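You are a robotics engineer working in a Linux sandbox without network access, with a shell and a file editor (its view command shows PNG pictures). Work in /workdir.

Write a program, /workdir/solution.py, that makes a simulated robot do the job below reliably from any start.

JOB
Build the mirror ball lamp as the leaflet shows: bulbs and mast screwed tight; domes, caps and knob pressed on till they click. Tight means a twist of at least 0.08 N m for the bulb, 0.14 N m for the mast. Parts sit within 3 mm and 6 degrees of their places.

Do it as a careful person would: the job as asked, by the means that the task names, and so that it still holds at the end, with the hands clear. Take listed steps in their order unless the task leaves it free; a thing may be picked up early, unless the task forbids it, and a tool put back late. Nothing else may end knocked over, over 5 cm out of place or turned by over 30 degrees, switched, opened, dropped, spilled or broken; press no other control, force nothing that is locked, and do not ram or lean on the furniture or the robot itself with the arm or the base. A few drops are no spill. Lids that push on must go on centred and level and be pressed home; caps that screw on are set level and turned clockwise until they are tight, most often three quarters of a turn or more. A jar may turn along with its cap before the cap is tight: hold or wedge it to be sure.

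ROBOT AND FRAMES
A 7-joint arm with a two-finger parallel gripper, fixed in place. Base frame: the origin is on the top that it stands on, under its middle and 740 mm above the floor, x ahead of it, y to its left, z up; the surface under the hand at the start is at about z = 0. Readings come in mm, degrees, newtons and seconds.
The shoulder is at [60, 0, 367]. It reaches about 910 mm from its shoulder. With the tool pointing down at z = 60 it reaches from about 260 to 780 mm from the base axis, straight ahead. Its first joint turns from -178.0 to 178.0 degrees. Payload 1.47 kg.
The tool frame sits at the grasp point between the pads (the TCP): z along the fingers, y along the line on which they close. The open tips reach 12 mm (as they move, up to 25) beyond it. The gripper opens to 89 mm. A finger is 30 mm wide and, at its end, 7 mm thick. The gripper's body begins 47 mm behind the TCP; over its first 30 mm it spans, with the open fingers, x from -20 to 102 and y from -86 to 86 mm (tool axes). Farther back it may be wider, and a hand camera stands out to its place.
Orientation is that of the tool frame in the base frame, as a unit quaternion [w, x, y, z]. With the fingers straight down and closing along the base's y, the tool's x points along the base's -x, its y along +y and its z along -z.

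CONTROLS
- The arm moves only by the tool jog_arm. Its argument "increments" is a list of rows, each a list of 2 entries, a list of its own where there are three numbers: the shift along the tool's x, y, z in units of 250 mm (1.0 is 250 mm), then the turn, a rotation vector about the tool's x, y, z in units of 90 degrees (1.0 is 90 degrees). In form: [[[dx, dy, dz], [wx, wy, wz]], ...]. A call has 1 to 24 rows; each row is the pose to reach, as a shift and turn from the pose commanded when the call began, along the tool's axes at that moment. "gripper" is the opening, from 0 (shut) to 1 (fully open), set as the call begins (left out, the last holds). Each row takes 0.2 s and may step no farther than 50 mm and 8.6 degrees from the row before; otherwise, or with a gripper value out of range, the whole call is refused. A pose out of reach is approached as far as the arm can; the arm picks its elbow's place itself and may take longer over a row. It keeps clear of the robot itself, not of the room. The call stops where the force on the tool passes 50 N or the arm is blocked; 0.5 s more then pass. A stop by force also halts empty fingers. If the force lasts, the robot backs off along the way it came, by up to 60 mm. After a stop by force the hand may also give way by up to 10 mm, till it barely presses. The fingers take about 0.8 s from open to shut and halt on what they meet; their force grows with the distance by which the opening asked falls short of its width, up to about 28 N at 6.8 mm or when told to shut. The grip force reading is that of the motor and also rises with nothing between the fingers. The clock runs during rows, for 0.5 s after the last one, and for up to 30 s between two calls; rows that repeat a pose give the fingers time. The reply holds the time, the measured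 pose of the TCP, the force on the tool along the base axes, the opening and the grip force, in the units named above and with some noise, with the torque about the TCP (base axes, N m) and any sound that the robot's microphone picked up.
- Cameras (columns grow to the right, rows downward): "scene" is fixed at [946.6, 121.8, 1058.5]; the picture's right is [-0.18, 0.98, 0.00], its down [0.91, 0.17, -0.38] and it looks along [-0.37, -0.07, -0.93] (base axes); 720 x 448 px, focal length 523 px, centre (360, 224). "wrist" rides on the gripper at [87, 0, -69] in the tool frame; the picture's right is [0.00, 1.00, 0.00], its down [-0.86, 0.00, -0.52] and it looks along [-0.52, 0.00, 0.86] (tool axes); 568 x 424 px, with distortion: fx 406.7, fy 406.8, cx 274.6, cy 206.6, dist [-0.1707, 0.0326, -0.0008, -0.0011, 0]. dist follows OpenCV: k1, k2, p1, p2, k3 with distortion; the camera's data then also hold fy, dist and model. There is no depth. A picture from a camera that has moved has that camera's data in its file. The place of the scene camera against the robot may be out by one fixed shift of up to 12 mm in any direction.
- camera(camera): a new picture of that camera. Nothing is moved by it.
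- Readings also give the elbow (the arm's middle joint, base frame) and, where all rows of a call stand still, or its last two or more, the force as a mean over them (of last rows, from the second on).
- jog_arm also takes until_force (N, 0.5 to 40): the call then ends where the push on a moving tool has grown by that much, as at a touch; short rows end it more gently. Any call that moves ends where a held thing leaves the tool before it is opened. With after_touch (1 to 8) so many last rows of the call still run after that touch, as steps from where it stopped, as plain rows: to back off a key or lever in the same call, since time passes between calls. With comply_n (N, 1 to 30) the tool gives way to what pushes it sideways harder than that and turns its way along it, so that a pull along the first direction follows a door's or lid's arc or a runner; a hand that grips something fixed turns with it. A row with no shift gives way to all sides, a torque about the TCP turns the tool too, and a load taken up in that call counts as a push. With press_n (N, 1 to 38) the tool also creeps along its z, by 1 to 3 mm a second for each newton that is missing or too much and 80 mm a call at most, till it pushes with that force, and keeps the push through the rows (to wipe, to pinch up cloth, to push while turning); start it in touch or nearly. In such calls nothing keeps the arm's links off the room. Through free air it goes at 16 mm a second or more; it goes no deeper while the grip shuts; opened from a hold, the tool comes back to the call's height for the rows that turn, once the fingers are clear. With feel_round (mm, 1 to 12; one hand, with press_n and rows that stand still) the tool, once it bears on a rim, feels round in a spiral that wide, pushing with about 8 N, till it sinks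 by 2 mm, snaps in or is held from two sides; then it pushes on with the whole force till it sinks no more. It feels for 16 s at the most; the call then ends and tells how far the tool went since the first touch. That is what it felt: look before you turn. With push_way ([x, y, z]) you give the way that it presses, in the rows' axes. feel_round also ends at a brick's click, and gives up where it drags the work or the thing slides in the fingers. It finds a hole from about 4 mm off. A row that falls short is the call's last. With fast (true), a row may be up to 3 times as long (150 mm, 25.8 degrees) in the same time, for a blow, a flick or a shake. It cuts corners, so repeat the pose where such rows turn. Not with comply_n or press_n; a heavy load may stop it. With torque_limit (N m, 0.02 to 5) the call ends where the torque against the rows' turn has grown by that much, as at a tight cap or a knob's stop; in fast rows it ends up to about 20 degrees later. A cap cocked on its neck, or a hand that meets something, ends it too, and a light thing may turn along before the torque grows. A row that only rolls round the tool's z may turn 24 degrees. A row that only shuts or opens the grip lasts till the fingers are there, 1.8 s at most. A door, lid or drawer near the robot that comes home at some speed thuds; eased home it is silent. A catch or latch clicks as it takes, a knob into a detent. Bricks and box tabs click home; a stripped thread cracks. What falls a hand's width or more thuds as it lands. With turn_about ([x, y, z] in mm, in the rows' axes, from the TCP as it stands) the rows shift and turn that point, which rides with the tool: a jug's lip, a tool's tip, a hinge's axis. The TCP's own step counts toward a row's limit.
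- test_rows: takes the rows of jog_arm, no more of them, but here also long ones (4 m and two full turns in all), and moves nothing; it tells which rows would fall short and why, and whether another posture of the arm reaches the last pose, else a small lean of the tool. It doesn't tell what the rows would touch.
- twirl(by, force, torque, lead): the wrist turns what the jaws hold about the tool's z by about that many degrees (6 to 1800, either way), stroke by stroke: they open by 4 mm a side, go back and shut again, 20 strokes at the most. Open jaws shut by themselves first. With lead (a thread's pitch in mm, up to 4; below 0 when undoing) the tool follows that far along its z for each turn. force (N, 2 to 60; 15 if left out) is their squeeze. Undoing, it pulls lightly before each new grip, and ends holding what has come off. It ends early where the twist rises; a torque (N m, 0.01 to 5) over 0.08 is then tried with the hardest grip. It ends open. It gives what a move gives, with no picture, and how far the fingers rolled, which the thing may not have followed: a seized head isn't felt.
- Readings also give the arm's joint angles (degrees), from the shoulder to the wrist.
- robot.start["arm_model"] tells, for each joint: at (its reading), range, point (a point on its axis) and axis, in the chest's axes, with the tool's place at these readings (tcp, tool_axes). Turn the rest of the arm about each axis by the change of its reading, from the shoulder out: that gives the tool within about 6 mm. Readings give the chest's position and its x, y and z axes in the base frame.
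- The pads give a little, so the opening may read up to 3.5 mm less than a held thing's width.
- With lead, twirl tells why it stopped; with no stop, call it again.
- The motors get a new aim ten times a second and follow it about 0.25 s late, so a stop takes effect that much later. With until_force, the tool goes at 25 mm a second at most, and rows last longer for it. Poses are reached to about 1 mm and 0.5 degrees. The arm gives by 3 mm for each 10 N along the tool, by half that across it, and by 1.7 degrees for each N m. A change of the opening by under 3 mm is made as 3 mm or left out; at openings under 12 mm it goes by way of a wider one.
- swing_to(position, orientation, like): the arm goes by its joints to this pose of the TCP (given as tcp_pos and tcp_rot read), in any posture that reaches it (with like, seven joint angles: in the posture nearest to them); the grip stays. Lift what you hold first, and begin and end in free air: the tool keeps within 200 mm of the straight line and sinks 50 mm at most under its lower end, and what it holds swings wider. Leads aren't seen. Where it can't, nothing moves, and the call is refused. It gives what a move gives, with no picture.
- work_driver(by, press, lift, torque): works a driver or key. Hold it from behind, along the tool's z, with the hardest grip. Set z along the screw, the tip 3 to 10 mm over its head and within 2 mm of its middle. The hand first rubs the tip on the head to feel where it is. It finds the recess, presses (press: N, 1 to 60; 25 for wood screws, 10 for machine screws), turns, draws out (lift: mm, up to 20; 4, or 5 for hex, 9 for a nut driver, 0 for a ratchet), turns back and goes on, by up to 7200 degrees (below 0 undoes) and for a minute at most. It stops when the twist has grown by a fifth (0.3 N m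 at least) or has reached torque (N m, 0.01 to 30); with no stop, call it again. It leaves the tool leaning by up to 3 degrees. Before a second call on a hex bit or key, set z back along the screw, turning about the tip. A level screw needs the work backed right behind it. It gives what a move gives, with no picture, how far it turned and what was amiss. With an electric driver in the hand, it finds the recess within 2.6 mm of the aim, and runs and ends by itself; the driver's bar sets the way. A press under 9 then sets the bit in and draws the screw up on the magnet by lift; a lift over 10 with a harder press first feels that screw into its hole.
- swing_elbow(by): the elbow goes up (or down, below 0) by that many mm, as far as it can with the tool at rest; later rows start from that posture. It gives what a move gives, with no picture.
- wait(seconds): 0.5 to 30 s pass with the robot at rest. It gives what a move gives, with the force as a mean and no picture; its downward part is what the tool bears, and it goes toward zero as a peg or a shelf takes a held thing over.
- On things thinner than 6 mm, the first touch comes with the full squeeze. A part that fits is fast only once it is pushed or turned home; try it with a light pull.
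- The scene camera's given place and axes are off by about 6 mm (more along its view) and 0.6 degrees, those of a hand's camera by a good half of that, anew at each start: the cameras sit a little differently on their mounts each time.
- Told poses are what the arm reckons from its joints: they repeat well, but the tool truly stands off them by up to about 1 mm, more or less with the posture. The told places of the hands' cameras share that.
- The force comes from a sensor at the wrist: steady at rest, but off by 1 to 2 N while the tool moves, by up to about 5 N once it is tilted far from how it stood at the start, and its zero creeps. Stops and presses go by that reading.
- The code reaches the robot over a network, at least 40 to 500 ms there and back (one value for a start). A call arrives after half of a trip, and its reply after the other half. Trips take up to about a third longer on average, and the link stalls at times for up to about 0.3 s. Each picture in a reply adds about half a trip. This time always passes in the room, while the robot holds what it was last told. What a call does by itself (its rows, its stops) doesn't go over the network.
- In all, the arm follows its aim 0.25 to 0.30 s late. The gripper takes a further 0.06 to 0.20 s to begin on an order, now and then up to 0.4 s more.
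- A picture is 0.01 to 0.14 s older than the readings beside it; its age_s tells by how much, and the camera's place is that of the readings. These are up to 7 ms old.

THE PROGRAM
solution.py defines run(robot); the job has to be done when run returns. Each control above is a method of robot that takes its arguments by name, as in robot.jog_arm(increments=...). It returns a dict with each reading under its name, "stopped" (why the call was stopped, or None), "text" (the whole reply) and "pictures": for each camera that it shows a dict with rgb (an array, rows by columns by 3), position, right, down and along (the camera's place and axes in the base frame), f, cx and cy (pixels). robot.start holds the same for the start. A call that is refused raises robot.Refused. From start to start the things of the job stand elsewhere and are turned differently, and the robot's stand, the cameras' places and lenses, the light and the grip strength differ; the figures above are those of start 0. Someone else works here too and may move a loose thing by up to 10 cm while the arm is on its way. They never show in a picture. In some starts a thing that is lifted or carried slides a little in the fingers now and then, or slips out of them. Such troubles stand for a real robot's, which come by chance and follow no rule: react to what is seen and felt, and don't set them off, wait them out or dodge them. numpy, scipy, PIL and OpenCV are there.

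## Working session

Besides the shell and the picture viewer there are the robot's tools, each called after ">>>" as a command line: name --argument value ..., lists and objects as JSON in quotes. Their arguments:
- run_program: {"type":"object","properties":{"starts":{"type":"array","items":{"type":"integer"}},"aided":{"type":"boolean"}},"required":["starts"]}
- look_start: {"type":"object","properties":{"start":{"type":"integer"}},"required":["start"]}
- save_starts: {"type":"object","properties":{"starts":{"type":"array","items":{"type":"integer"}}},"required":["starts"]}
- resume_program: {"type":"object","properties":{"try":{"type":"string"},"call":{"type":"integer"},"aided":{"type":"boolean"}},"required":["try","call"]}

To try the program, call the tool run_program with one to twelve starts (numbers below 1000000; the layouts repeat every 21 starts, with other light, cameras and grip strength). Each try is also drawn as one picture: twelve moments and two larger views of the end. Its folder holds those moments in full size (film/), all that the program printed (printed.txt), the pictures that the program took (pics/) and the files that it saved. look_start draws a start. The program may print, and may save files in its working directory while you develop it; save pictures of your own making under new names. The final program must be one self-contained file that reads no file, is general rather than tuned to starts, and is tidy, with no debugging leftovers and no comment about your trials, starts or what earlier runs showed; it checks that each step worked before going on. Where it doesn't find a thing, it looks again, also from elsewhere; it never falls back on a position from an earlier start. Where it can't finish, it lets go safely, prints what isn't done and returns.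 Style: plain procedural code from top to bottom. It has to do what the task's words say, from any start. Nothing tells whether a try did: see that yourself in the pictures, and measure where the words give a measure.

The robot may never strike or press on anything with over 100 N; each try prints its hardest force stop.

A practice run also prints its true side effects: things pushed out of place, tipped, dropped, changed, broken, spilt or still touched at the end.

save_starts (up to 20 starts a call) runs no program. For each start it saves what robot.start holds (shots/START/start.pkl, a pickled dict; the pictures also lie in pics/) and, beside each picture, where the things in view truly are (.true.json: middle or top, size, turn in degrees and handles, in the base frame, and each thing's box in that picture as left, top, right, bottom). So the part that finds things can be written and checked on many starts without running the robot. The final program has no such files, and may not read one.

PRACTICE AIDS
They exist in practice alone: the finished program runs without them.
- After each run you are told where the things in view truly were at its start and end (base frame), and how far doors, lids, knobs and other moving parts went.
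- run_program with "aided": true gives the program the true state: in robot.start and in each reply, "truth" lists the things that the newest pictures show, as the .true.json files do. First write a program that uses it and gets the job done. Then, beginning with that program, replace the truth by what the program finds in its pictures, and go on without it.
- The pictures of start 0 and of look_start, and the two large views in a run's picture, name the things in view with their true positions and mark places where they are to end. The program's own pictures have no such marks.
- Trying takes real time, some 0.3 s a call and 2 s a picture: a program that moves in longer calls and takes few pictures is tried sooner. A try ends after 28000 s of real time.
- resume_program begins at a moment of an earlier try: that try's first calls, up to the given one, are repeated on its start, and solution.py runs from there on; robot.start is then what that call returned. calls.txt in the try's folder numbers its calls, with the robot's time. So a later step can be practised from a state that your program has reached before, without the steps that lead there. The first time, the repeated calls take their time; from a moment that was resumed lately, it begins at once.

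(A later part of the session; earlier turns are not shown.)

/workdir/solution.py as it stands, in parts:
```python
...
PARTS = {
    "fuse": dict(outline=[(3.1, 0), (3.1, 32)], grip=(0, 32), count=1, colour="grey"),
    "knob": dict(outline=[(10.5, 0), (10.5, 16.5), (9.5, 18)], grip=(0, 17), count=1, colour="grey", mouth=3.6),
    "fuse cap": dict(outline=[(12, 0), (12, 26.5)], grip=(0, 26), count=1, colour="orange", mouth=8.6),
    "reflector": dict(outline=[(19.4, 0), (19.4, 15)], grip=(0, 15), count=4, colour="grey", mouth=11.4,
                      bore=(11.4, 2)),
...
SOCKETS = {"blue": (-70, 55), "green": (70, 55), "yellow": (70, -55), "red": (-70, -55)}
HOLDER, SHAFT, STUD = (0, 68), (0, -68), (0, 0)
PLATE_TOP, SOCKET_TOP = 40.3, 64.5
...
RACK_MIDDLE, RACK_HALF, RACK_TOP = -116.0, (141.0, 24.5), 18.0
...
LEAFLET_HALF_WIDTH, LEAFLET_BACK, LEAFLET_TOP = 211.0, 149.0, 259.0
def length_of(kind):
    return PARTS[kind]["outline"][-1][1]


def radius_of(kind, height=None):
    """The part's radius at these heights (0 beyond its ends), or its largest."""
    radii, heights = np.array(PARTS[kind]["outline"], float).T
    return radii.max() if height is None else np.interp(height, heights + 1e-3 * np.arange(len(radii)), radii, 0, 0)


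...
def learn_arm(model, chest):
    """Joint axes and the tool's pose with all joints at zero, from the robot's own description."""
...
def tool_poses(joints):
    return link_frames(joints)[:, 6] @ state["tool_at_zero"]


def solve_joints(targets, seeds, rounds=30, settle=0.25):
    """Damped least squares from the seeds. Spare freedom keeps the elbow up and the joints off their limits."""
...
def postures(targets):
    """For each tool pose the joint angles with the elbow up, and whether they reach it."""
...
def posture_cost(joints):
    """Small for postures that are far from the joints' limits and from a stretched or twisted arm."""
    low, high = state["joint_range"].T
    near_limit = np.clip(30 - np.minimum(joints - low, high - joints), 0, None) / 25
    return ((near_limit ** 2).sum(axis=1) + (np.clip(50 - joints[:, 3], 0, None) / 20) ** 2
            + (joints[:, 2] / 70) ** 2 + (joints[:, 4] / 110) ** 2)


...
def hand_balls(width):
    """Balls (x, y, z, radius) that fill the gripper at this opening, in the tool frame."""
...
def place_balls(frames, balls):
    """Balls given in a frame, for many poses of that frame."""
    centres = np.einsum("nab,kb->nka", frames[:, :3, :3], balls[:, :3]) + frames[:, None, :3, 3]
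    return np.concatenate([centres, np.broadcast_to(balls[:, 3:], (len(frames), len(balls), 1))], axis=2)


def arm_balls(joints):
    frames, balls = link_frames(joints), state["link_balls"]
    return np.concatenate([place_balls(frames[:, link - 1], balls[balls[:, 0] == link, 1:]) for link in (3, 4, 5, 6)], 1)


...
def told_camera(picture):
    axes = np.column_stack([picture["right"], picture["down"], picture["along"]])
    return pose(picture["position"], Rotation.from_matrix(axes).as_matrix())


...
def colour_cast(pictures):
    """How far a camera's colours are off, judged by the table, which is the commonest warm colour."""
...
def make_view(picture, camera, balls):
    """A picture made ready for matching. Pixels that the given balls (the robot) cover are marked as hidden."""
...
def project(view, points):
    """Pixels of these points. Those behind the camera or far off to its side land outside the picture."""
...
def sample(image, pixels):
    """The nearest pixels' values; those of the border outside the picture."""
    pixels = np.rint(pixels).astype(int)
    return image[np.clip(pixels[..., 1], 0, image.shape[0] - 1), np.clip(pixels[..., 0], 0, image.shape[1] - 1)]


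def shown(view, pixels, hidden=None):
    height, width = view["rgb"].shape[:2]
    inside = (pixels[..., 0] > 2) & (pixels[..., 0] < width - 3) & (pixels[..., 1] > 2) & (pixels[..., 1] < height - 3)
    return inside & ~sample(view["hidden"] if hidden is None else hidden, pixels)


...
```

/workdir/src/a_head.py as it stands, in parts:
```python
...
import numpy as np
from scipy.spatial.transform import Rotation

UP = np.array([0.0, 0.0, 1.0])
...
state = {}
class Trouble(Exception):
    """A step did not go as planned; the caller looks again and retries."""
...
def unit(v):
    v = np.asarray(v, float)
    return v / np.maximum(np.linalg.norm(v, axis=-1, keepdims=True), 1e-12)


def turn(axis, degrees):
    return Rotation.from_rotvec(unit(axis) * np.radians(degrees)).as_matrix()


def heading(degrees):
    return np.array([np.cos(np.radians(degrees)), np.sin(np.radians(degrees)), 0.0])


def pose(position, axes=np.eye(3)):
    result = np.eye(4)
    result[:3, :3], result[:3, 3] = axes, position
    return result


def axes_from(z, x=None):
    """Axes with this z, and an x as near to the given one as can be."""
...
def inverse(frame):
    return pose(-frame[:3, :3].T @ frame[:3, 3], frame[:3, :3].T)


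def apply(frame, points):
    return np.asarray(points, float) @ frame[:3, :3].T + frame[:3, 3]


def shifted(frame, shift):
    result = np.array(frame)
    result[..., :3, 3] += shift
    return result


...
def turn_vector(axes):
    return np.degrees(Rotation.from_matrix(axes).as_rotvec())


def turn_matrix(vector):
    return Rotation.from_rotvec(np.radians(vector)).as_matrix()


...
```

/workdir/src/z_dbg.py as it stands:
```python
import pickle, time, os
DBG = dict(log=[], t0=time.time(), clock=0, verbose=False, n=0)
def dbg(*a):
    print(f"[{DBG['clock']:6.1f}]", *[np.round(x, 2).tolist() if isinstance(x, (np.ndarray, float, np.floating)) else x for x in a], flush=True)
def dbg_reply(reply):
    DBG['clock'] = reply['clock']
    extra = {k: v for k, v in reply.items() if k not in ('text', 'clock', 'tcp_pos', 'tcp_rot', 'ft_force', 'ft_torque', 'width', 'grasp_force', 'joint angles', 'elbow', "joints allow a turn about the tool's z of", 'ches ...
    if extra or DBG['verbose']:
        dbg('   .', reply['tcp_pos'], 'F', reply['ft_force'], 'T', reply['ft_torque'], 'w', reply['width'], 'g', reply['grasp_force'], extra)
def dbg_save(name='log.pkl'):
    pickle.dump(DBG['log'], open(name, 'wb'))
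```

View /workdir/tmp/o.png

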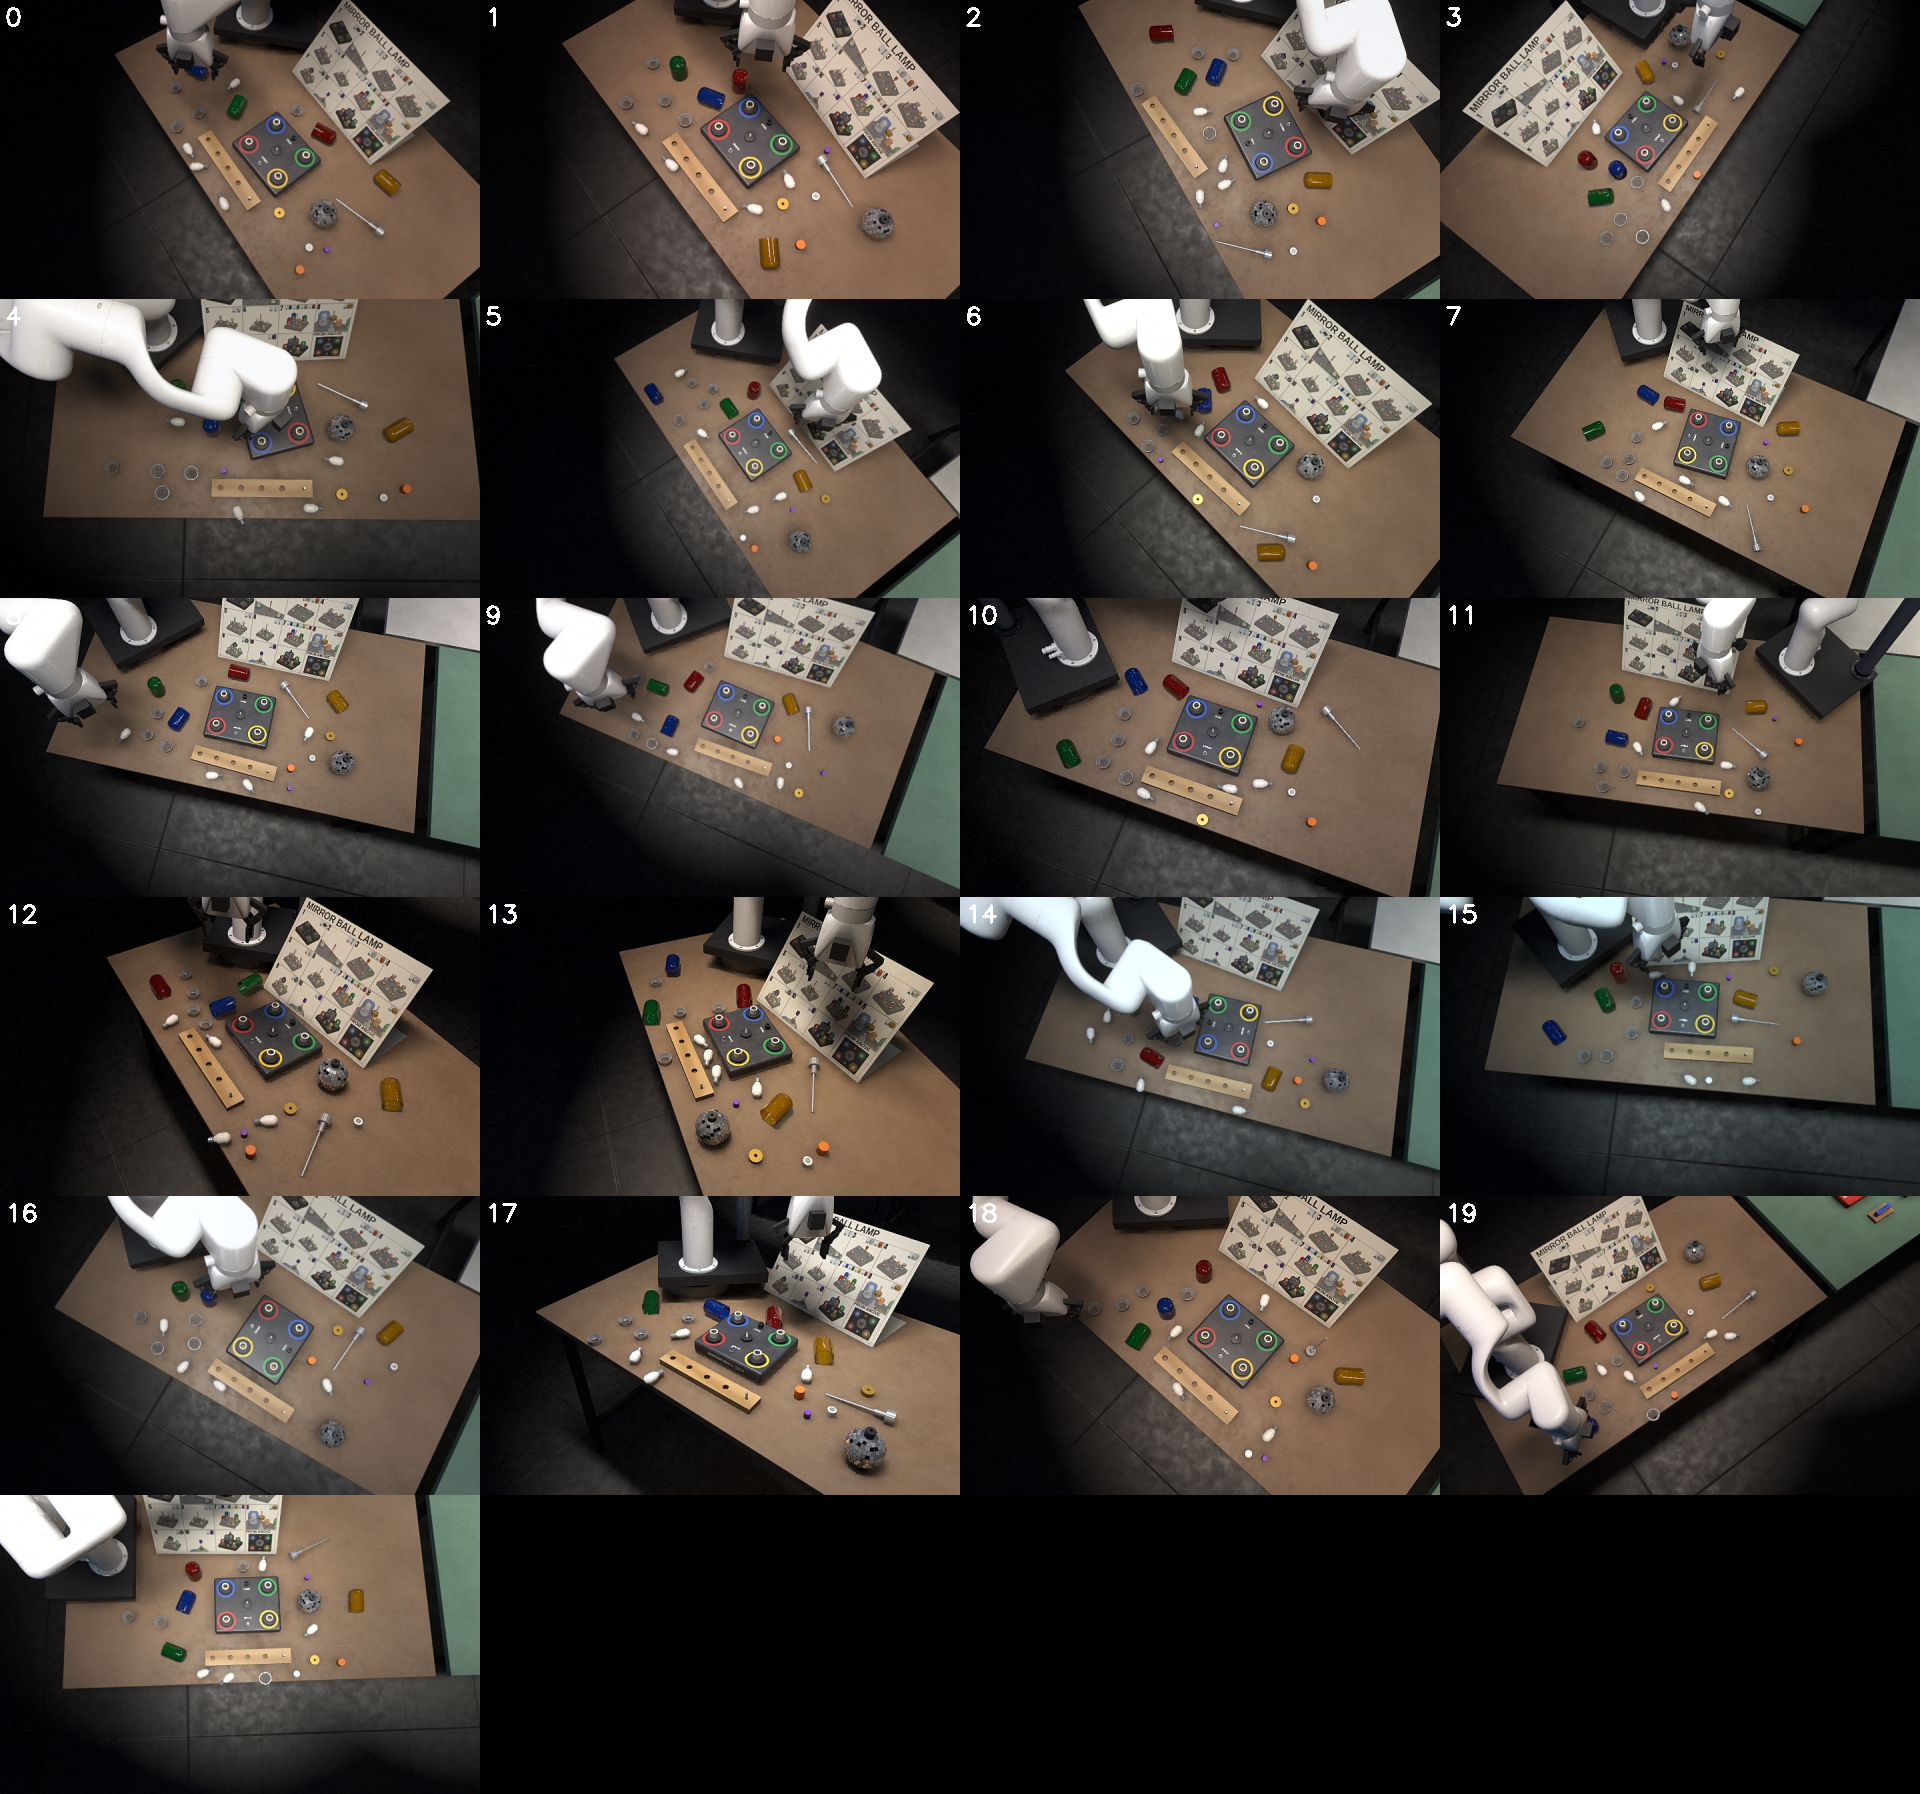

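```bash
cd /workdir && cat > src/c_room.py <<'E'
# ---------------------------------------------------------------- the room: how far things are from the robot

FAR = 80.0  # Distances beyond this are not told apart.
LAMP_POSTS = [(spot, radius, top) for spot in SOCKETS.values() for radius, top in ((11, SOCKET_TOP), (22, 46))]
LAMP_POSTS += [(HOLDER, 8, 55), (SHAFT, 3, 55), (STUD, 3, 60), (STUD, 16, 46)]


def outside(beyond):
    """The distance to a solid, from how far a point lies beyond each of its faces."""
    return np.linalg.norm(np.maximum(beyond, 0), axis=-1) + np.minimum(beyond.max(axis=-1), 0)


def to_box(points, middle, half):
    return outside(np.abs(points - middle) - half)


def to_post(points, spot, radius, top):
    return outside(np.column_stack([np.linalg.norm(points[:, :2] - spot, axis=1) - radius, points[:, 2] - top]))


def distance_to(kind, points):
    """From points in a thing's own frame to its surface; below 0 inside."""
    if kind == "lamp":
        return np.min([to_box(points, (0, 0, 0), (110, 95, PLATE_TOP))] + [to_post(points, *post) for post in LAMP_POSTS], 0)
    if kind == "rack":
        return to_box(points, (RACK_MIDDLE, 0, 0), (*RACK_HALF, RACK_TOP))
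    if kind == "leaflet":
        face = points @ unit([0, -LEAFLET_TOP, LEAFLET_BACK])
        return np.maximum(to_box(points, (0, 100, 0), (LEAFLET_HALF_WIDTH, 100, LEAFLET_TOP)), face) - 3
    corners = np.array([(0, 0)] + PARTS[kind]["outline"] + [(0, length_of(kind))], float)
    spots, sides = np.column_stack([np.hypot(points[:, 0], points[:, 1]), points[:, 2]]), np.diff(corners, axis=0)
    offsets = spots[:, None] - corners[:-1]
    along = np.clip((offsets * sides).sum(axis=2) / (sides ** 2).sum(axis=1), 0, 1)
    distance = np.linalg.norm(offsets - along[..., None] * sides, axis=2).min(axis=1)
    return np.where(spots[:, 0] < radius_of(kind, spots[:, 1]), -distance, distance)


def bounds_of(kind):
    """A ball round the thing, in its own frame."""
    if kind in PARTS:
        return np.array([0, 0, length_of(kind) / 2]), np.hypot(length_of(kind) / 2, radius_of(kind))
    return {"lamp": ([0, 0, 20], 150), "rack": ([RACK_MIDDLE, 0, 0], 146), "leaflet": ([0, 100, 130], 270)}[kind]


def part_balls(kind):
    """Balls along a part's axis that fill it, in its own frame."""
    heights = np.linspace(0.5, length_of(kind) - 0.5, int(length_of(kind) / 9) + 2)
    radii = radius_of(kind, heights)
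    if kind == "ball":
        return np.array([(0, 0, 38, 39), (0, 0, 82, 12)], float)
    inset = np.minimum(0.6 * radii, length_of(kind) / 2)
    return np.column_stack([0 * heights, 0 * heights, np.clip(heights, inset, length_of(kind) - inset), radii])


def obstacles(skip=()):
    return [thing for thing in state["things"] if thing["pose"] is not None and thing is not state["held"]
            and not any(thing is other for other in skip)]


def clearance(balls, things, table=True):
    """For each row of balls the least gap to these things and the table."""
    centres, radii = balls[..., :3].reshape(-1, 3), balls[..., 3].ravel()
    gaps = np.minimum(centres[:, 2] - radii, FAR) if table else np.full(len(radii), FAR)
    for thing in things:
        middle, size = bounds_of(thing["kind"])
        near = np.linalg.norm(centres - apply(thing["pose"], middle), axis=1) - size - radii < gaps
        local = apply(inverse(thing["pose"]), centres[near])
        gaps[near] = np.minimum(gaps[near], distance_to(thing["kind"], local) - radii[near])
    return gaps.reshape(balls.shape[:-1]).min(axis=-1)


def stand_clearance(balls):
    """The same for the robot's own stand and column."""
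    centres = balls[..., :3].reshape(-1, 3)
    distance = np.min([to_box(centres, (-20, 35, 80), (152, 177, 21)), to_post(centres, (0, 0), 102, 70),
                       to_post(centres, (0, 0), 85, 450), to_post(centres, (-130, 170), 30, 2000)], axis=0)
    return (distance.reshape(balls.shape[:-1]) - balls[..., 3]).min(axis=-1)


def loaded_hand():
    """Balls that fill the hand and what it holds, in the tool frame."""
    balls = hand_balls(state["width"])
    if state["held"]:
        balls = np.vstack([balls, place_balls(state["in_hand"][None], part_balls(state["held"]["kind"]))[0]])
    return balls


def posture_clearance(joints):
    """How free the whole robot stands at these joint angles. Until the leaflet is found, it may be anywhere."""
    balls = np.concatenate([place_balls(tool_poses(joints), loaded_hand()), arm_balls(joints)], axis=1)
    gaps = np.minimum(clearance(balls, obstacles()), stand_clearance(balls))
    if state["leaflet"]["pose"] is None:
        gaps = np.minimum(gaps, (balls[..., 2] - balls[..., 3]).min(axis=1) - LEAFLET_TOP)
    return gaps


E
cat > src/f_motion.py <<'E'
# ---------------------------------------------------------------- moving

FULL_OPENING = 89.0


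def note(reply):
    """Keeps the readings of a reply."""
    w, x, y, z = reply["tcp_rot"]
    state.update(tool=pose(reply["tcp_pos"], Rotation.from_quat([x, y, z, w]).as_matrix()),
                 joints=np.array(reply["joint angles"], float), width=min(reply["width"], FULL_OPENING),
                 force=np.array(reply["ft_force"], float), torque=np.array(reply["ft_torque"], float))
    dbg_reply(reply)  # DBG
    return reply


def between(start, end, shares):
    """Poses on the straight way from one pose to another."""
    twist = turn_vector(start[:3, :3].T @ end[:3, :3])
    return np.array([pose(start[:3, 3] + share * (end[:3, 3] - start[:3, 3]), start[:3, :3] @ turn_matrix(share * twist))
                     for share in shares])


def rows_to(target, step):
    """Rows for jog_arm that lead straight to this pose."""
    move = inverse(state["tool"]) @ target
    shift, twist = move[:3, 3], turn_vector(move[:3, :3])
    count = int(max(np.linalg.norm(shift) / step, np.linalg.norm(twist) / 8)) + 1
    return [[(share * shift / 250).tolist(), (share * twist / 90).tolist()] for share in np.arange(1, count + 1) / count]


def jog(robot, target, step=30.0, hold=0, **options):
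    """A straight move of the tool. hold: so many more rows stand still at the end."""
    for _ in range(8):
        rows = rows_to(target, step)
        reply = note(robot.jog_arm(increments=(rows + rows[-1:] * hold)[:24], **options))
        if len(rows) <= 24 or reply["stopped"]:
            break
    return reply


def set_opening(robot, width):
    return note(robot.jog_arm(increments=[[[0, 0, 0], [0, 0, 0]]], gripper=float(np.clip(width / FULL_OPENING, 0, 1))))


def swing(robot, joints):
    target = tool_poses(joints[None])[0]
    x, y, z, w = Rotation.from_matrix(target[:3, :3]).as_quat().tolist()
    return note(robot.swing_to(position=target[:3, 3].tolist(), orientation=[w, x, y, z], like=joints.tolist()))


def leg_cost(start, end, gaps):
    """The cost of going by the joints from one posture to another; infinite where that passes too near something."""
    sweep = np.abs(end - start) @ [1, 1, 0.7, 0.8, 0.5, 0.5, 0.25]
    shares = np.linspace(0, 1, int(sweep / 3) + 4)
    needed = np.minimum(45, np.minimum(gaps[0] - 2 + 1.2 * sweep * shares, gaps[1] - 2 + 1.2 * sweep * (1 - shares)))
    return sweep + 40 if (posture_clearance(start + shares[:, None] * (end - start)) >= needed).all() else np.inf


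def route(start, end):
    """Postures that lead clear of everything to the end posture, over higher ones where need be."""
    if np.isfinite(leg_cost(start, end, posture_clearance(np.array([start, end])))):
        return [end]
    ends = np.array([start, end])
    lifted = [shifted(tool_poses(ends), UP * height) for height in (50, 120, 220, 340)]
    nodes, reached = solve_joints(np.vstack(lifted), np.tile(ends, (4, 1)), settle=0)
    hubs = [(q[0], -5, 0, 110, 0, 75, q[6]) for q in ends] + [(q[0], -10, 0, 85, 0, 70, q[6]) for q in ends]
    nodes = np.vstack([nodes[reached], hubs])
    nodes = np.vstack([ends, nodes[posture_clearance(nodes) > 20]])
    gaps = posture_clearance(nodes)
    costs = 40.0 + np.abs(nodes[:, None] - nodes) @ [1, 1, 0.7, 0.8, 0.5, 0.5, 0.25]
    checked = set()
    while True:
        distances, before = dijkstra(costs, indices=0, return_predecessors=True)
        if not np.isfinite(distances[1]):
            raise Trouble("no free way for the arm")
        way = [1]
        while way[0]:
            way.insert(0, before[way[0]])
        legs = [leg for leg in zip(way, way[1:]) if leg not in checked]
        if not legs:
            return list(nodes[way[1:]])
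        for i, j in legs:
            checked.add((i, j))
            costs[i, j] = leg_cost(nodes[i], nodes[j], gaps[[i, j]])


def follow(robot, joints):
    """Goes by the joints to this posture, in pieces so short that the tool stays near a straight line."""
    start = state["joints"]
    tools = tool_poses(start + np.linspace(0, 1, 9)[:, None] * (joints - start))[:, :3, 3]
    bulge = np.linalg.norm(tools - np.linspace(tools[0], tools[-1], 9), axis=1).max()
    sink = min(tools[0, 2], tools[-1, 2]) - tools[:, 2].min()
    pieces = int(np.sqrt(max(bulge / 130, sink / 30))) + 1
    for share in np.arange(1, pieces + 1) / pieces:
        goal = start + share * (joints - start)
        try:
            reply = swing(robot, goal)
        except robot.Refused as refusal:
            raise Trouble(f"the arm would not go there: {refusal}")
        if reply["stopped"]:
            raise Trouble(f"the arm was stopped on its way: {reply['stopped']}")


def travel(robot, joints):
    """Takes the arm through free air to this posture."""
    for goal in route(state["joints"], joints):
        follow(robot, goal)


E
cat > src/g_looking.py <<'E'
# ---------------------------------------------------------------- looking

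def take_view(robot):
    """A picture of the hand's camera, with the hand and what it holds masked."""
    picture = robot.camera(camera="wrist")["pictures"]["wrist"]
    DBG['log'].append(dict(pic=picture, tool=state["tool"], width=state["width"], joints=state["joints"], tag=DBG.get('tag'), clock=DBG['clock']))  # DBG
    return make_view(picture, "wrist", place_balls(state["tool"][None], loaded_hand())[0])


def viewpoints(points, distance, leans, yaw_step=30):
    """Tool poses from which the hand's camera looks at the points, and the lean of each."""
    tools, slants = [], []
    for point in points:
        for lean in leans:
            for way in range(0, 360, 60) if lean else [0]:
                along = turn(heading(way), lean) @ -UP
                for yaw in range(0, 360, yaw_step):
                    camera = pose(point - along * distance, axes_from(along, heading(yaw)))
                    tools.append(camera @ inverse(state["camera_mount"]))
                    slants.append(lean)
    return np.array(tools), np.array(slants)


def free_postures(tools, gap=25):
    """Joint angles for these tool poses, and their cost: infinite if out of reach or too near something."""
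    joints, reached = postures(tools)
    costs = np.full(len(tools), np.inf)
    usable = np.flatnonzero(reached)
    usable = usable[posture_clearance(joints[usable]) > gap]
    costs[usable] = posture_cost(joints[usable]) + np.abs(joints[usable] - state["joints"]).max(axis=1) / 120
    return joints, costs


def table_cells(views):
    """Spots on the table, 20 mm apart: all that lie within the outline of what the pictures show of it."""
    xs, ys = np.meshgrid(np.arange(-500, 1000, 20.0), np.arange(-1000, 1000, 20.0))
    cells = np.column_stack([xs.ravel(), ys.ravel(), 0 * xs.ravel()])
    brown = np.zeros(len(cells), bool)
    for view in views:
        pixels = project(view, cells)
        brown |= shown(view, pixels) & (sample(view["colours"]["table"], pixels) > 0.7)
    brown = cv2.morphologyEx(brown.reshape(xs.shape).astype(np.uint8), cv2.MORPH_OPEN, np.ones((2, 2)), anchor=(0, 0))
    labels = cv2.connectedComponents(cv2.dilate(brown, np.ones((5, 5))))[1] * brown
    largest = labels == 1 + np.bincount(labels.ravel())[1:].argmax()
    outline = cv2.convexHull(cv2.findNonZero(largest.astype(np.uint8)))
    return cells[cv2.fillConvexPoly(np.zeros_like(brown), outline, 1).ravel() > 0]


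def survey(robot, cells):
    """Takes pictures from high up until the table within reach has been seen. Yields each as it comes."""
    reach = np.hypot(cells[:, 0], cells[:, 1])
    unseen = cells[(reach < 930) & (stand_clearance(np.c_[cells + UP * 80, 0 * reach][:, None]) > 0)]
    tools, slants = viewpoints(unseen[::17], 430, (0, 16), 60)
    joints, costs = free_postures(tools)
    usable = np.isfinite(costs)
    tools, joints, slants = tools[usable], joints[usable], slants[usable]
    probe = dict(state["empty_view"])
    sights = []
    for tool in tools:
        probe["pose"] = tool @ state["camera_mount"]
        sights.append(shown(probe, project(probe, unseen)))
    sights, wanted = np.array(sights), np.ones(len(unseen), bool)
    while True:
        gains = (sights & wanted).sum(axis=1)
        moves = np.abs(joints - state["joints"]).max(axis=1)
        best = (gains * (1 - slants / 200) / (1 + 0.1 * posture_cost(joints) + moves / 600)).argmax()
        if gains[best] < 8:
            return
        wanted &= ~sights[best]
        travel(robot, joints[best])
        yield take_view(robot)


def begin(robot):
    start = robot.start
    learn_arm(start["arm_model"], np.array(start["chest position"]))
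    note(start)
    things = [dict(kind=kind, pose=None, seat=None) for kind in ("lamp", "rack", "leaflet")]
    things += [dict(kind=kind, pose=None, seat=None) for kind, part in PARTS.items() for _ in range(part["count"])]
    state.update(things=things, lamp=things[0], rack=things[1], leaflet=things[2], held=None,
                 mount_error=dict(scene=np.eye(4), wrist=np.eye(4)),
                 cast={camera: colour_cast([picture]) for camera, picture in start["pictures"].items()},
                 camera_mount=inverse(state["tool"]) @ told_camera(start["pictures"]["wrist"]))
    view = make_view(start["pictures"]["wrist"], "wrist", place_balls(state["tool"][None], loaded_hand())[0])
    view["hidden"] = cv2.dilate(np.pad(view["hidden"][1:-1, 1:-1], 1, constant_values=1).astype(np.uint8), np.ones((61, 61))) > 0
    state["empty_view"] = view


E
sed -i 's/^from scipy.spatial.transform import Rotation/from scipy.sparse.csgraph import dijkstra\nfrom scipy.spatial.transform import Rotation/' src/a_head.py
cat > build.sh <<'E'
#!/bin/bash
# usage: build.sh [experiment file]
cd /workdir
cat src/[a-y]_*.py src/z_dbg.py $1 > solution.py
cat src/[a-y]_*.py src/z_dbg.py > sol.py
python3 -m pyflakes solution.py 2>/dev/null; python3 -c "import ast;ast.parse(open('solution.py').read())"
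E
chmod +x build.sh
cat > exp.py <<'E'
def run(robot):
    begin(robot)
    L = DBG['log']
    L.append(robot.start)
    jog(robot, shifted(state['tool'], [0, 0, 380 - state['tool'][2, 3]]))
    sc = make_view(robot.start['pictures']['scene'], 'scene', np.zeros((0, 4)))
    cells = table_cells([sc])
    DBG['tag'] = 'survey'
    t = time.time()
    n = sum(1 for v in survey(robot, cells))
    dbg('survey views', n, len(cells))
    truth = robot.camera(camera='scene')
    L.append(dict(pic=truth['pictures']['scene'], tag='scene', joints=state['joints'], tool=state['tool'], truth=truth['truth']))
    lamp = [t for t in truth['truth'] + robot.start['truth'] if t['name'] == 'lamp base'][0]
    DBG['tag'] = 'calib'
    tools, sl = viewpoints([np.array(lamp['centre']) * [1, 1, 0] + UP * 40], 390, (0, 20), 30)
    q, c = free_postures(tools, 10)
    done = []
    for k in range(4):
        cost = c.copy()
        for T in done:
            cost += 6 * np.exp(-(np.linalg.norm(turn_vector(T[:3, :3].T @ tools[:, :3, :3]), axis=1) / 60) ** 2)
        i = cost.argmin(); done.append(tools[i])
        travel(robot, q[i]); take_view(robot)
    dbg_save()
E
./build.sh exp.py
cat > fake.py <<'E'
"""A kinematic stand-in for the robot, to catch plain errors before a real try."""
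import pickle,numpy as np,importlib,sys,json
from scipy.spatial.transform import Rotation
class Fake:
    class Refused(Exception): pass
    def __init__(s,S,n):
        s.S=S; s.start=pickle.load(open(f'shots/{n}/start.pkl','rb')); s.start['truth']=json.load(open(f'shots/{n}/pics/000_scene.true.json'))['things']
        s.q=np.array(s.start['joint angles']); s.w=88.9; s.clock=0; s.swings=0
    def rep(s):
        T=s.S.tool_poses(s.q[None])[0]; x,y,z,w=Rotation.from_matrix(T[:3,:3]).as_quat()
        return {'stopped':None,'clock':s.clock,'tcp_pos':T[:3,3].tolist(),'tcp_rot':[w,x,y,z],'joint angles':s.q.tolist(),'width':s.w,'ft_force':[0,0,0],'ft_torque':[0,0,0],'grasp_force':0,'text':''}
    def jog_arm(s,increments,gripper=None,**k):
        S=s.S; T=S.tool_poses(s.q[None])[0]
        for d,w in increments:
            s.q=S.solve_joints((T@S.pose(np.array(d)*250,S.turn_matrix(np.array(w)*90)))[None],s.q[None],settle=0)[0][0]
        if gripper is not None: s.w=gripper*89
        return s.rep()
    def swing_to(s,position,orientation,like):
        s.q=np.array(like); s.swings+=1; return s.rep()
    def camera(s,camera): return {'pictures':s.start['pictures'],'truth':s.start['truth']}
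if __name__=='__main__':
    import solution,time,os
    for n in map(int,sys.argv[1:]):
        importlib.reload(solution); solution.dbg_save=lambda *a:None
        r=Fake(solution,n); t=time.time(); solution.run(r); print(n,'swings',r.swings,'t',round(time.time()-t,1))
E
python3 fake.py 0 3 4 11 17 19
```

```text
Traceback (most recent call last):
  File "/workdir/fake.py", line 25, in <module>
    r=Fake(solution,n); t=time.time(); solution.run(r); print(n,'swings',r.swings,'t',round(time.time()-t,1))
                                       ~~~~~~~~~~~~^^^
  File "/workdir/solution.py", line 878, in run
    n = sum(1 for v in survey(robot, cells))
  File "/workdir/solution.py", line 878, in <genexpr>
    n = sum(1 for v in survey(robot, cells))
                       ~~~~~~^^^^^^^^^^^^^^
  File "/workdir/solution.py", line 833, in survey
    gains = (sights & wanted).sum(axis=1)
             ~~~~~~~^~~~~~~~
TypeError: ufunc 'bitwise_and' not supported for the input types, and the inputs could not be safely coerced to any supported types according to the casting rule ''safe''
```

```bash
cd /workdir && python3 - <<'E'
import re
p='src/c_room.py'; s=open(p).read()
s=s.replace('''    balls = np.concatenate([place_balls(tool_poses(joints), loaded_hand()), arm_balls(joints)], axis=1)
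    gaps = np.minimum(clearance(balls, obstacles()), stand_clearance(balls))
''','''    hand = place_balls(tool_poses(joints), loaded_hand())
    balls = np.concatenate([hand, arm_balls(joints)], axis=1)
    gaps = np.minimum(clearance(balls, obstacles()), stand_clearance(hand))
''')
open(p,'w').write(s)
E
./build.sh exp.py; python3 fake.py 0 3 4 11 17 19
```

```text
[   0.0] survey views 7 1735
0 swings 22 t 3.3
[   0.0] survey views 8 2051
3 swings 26 t 3.8
[   0.0] survey views 8 1904
4 swings 26 t 3.1
[   0.0] survey views 8 2176
11 swings 24 t 2.8
[   0.0] survey views 9 1896
17 swings 26 t 3.1
[   0.0] survey views 8 2138
19 swings 25 t 3.0
```

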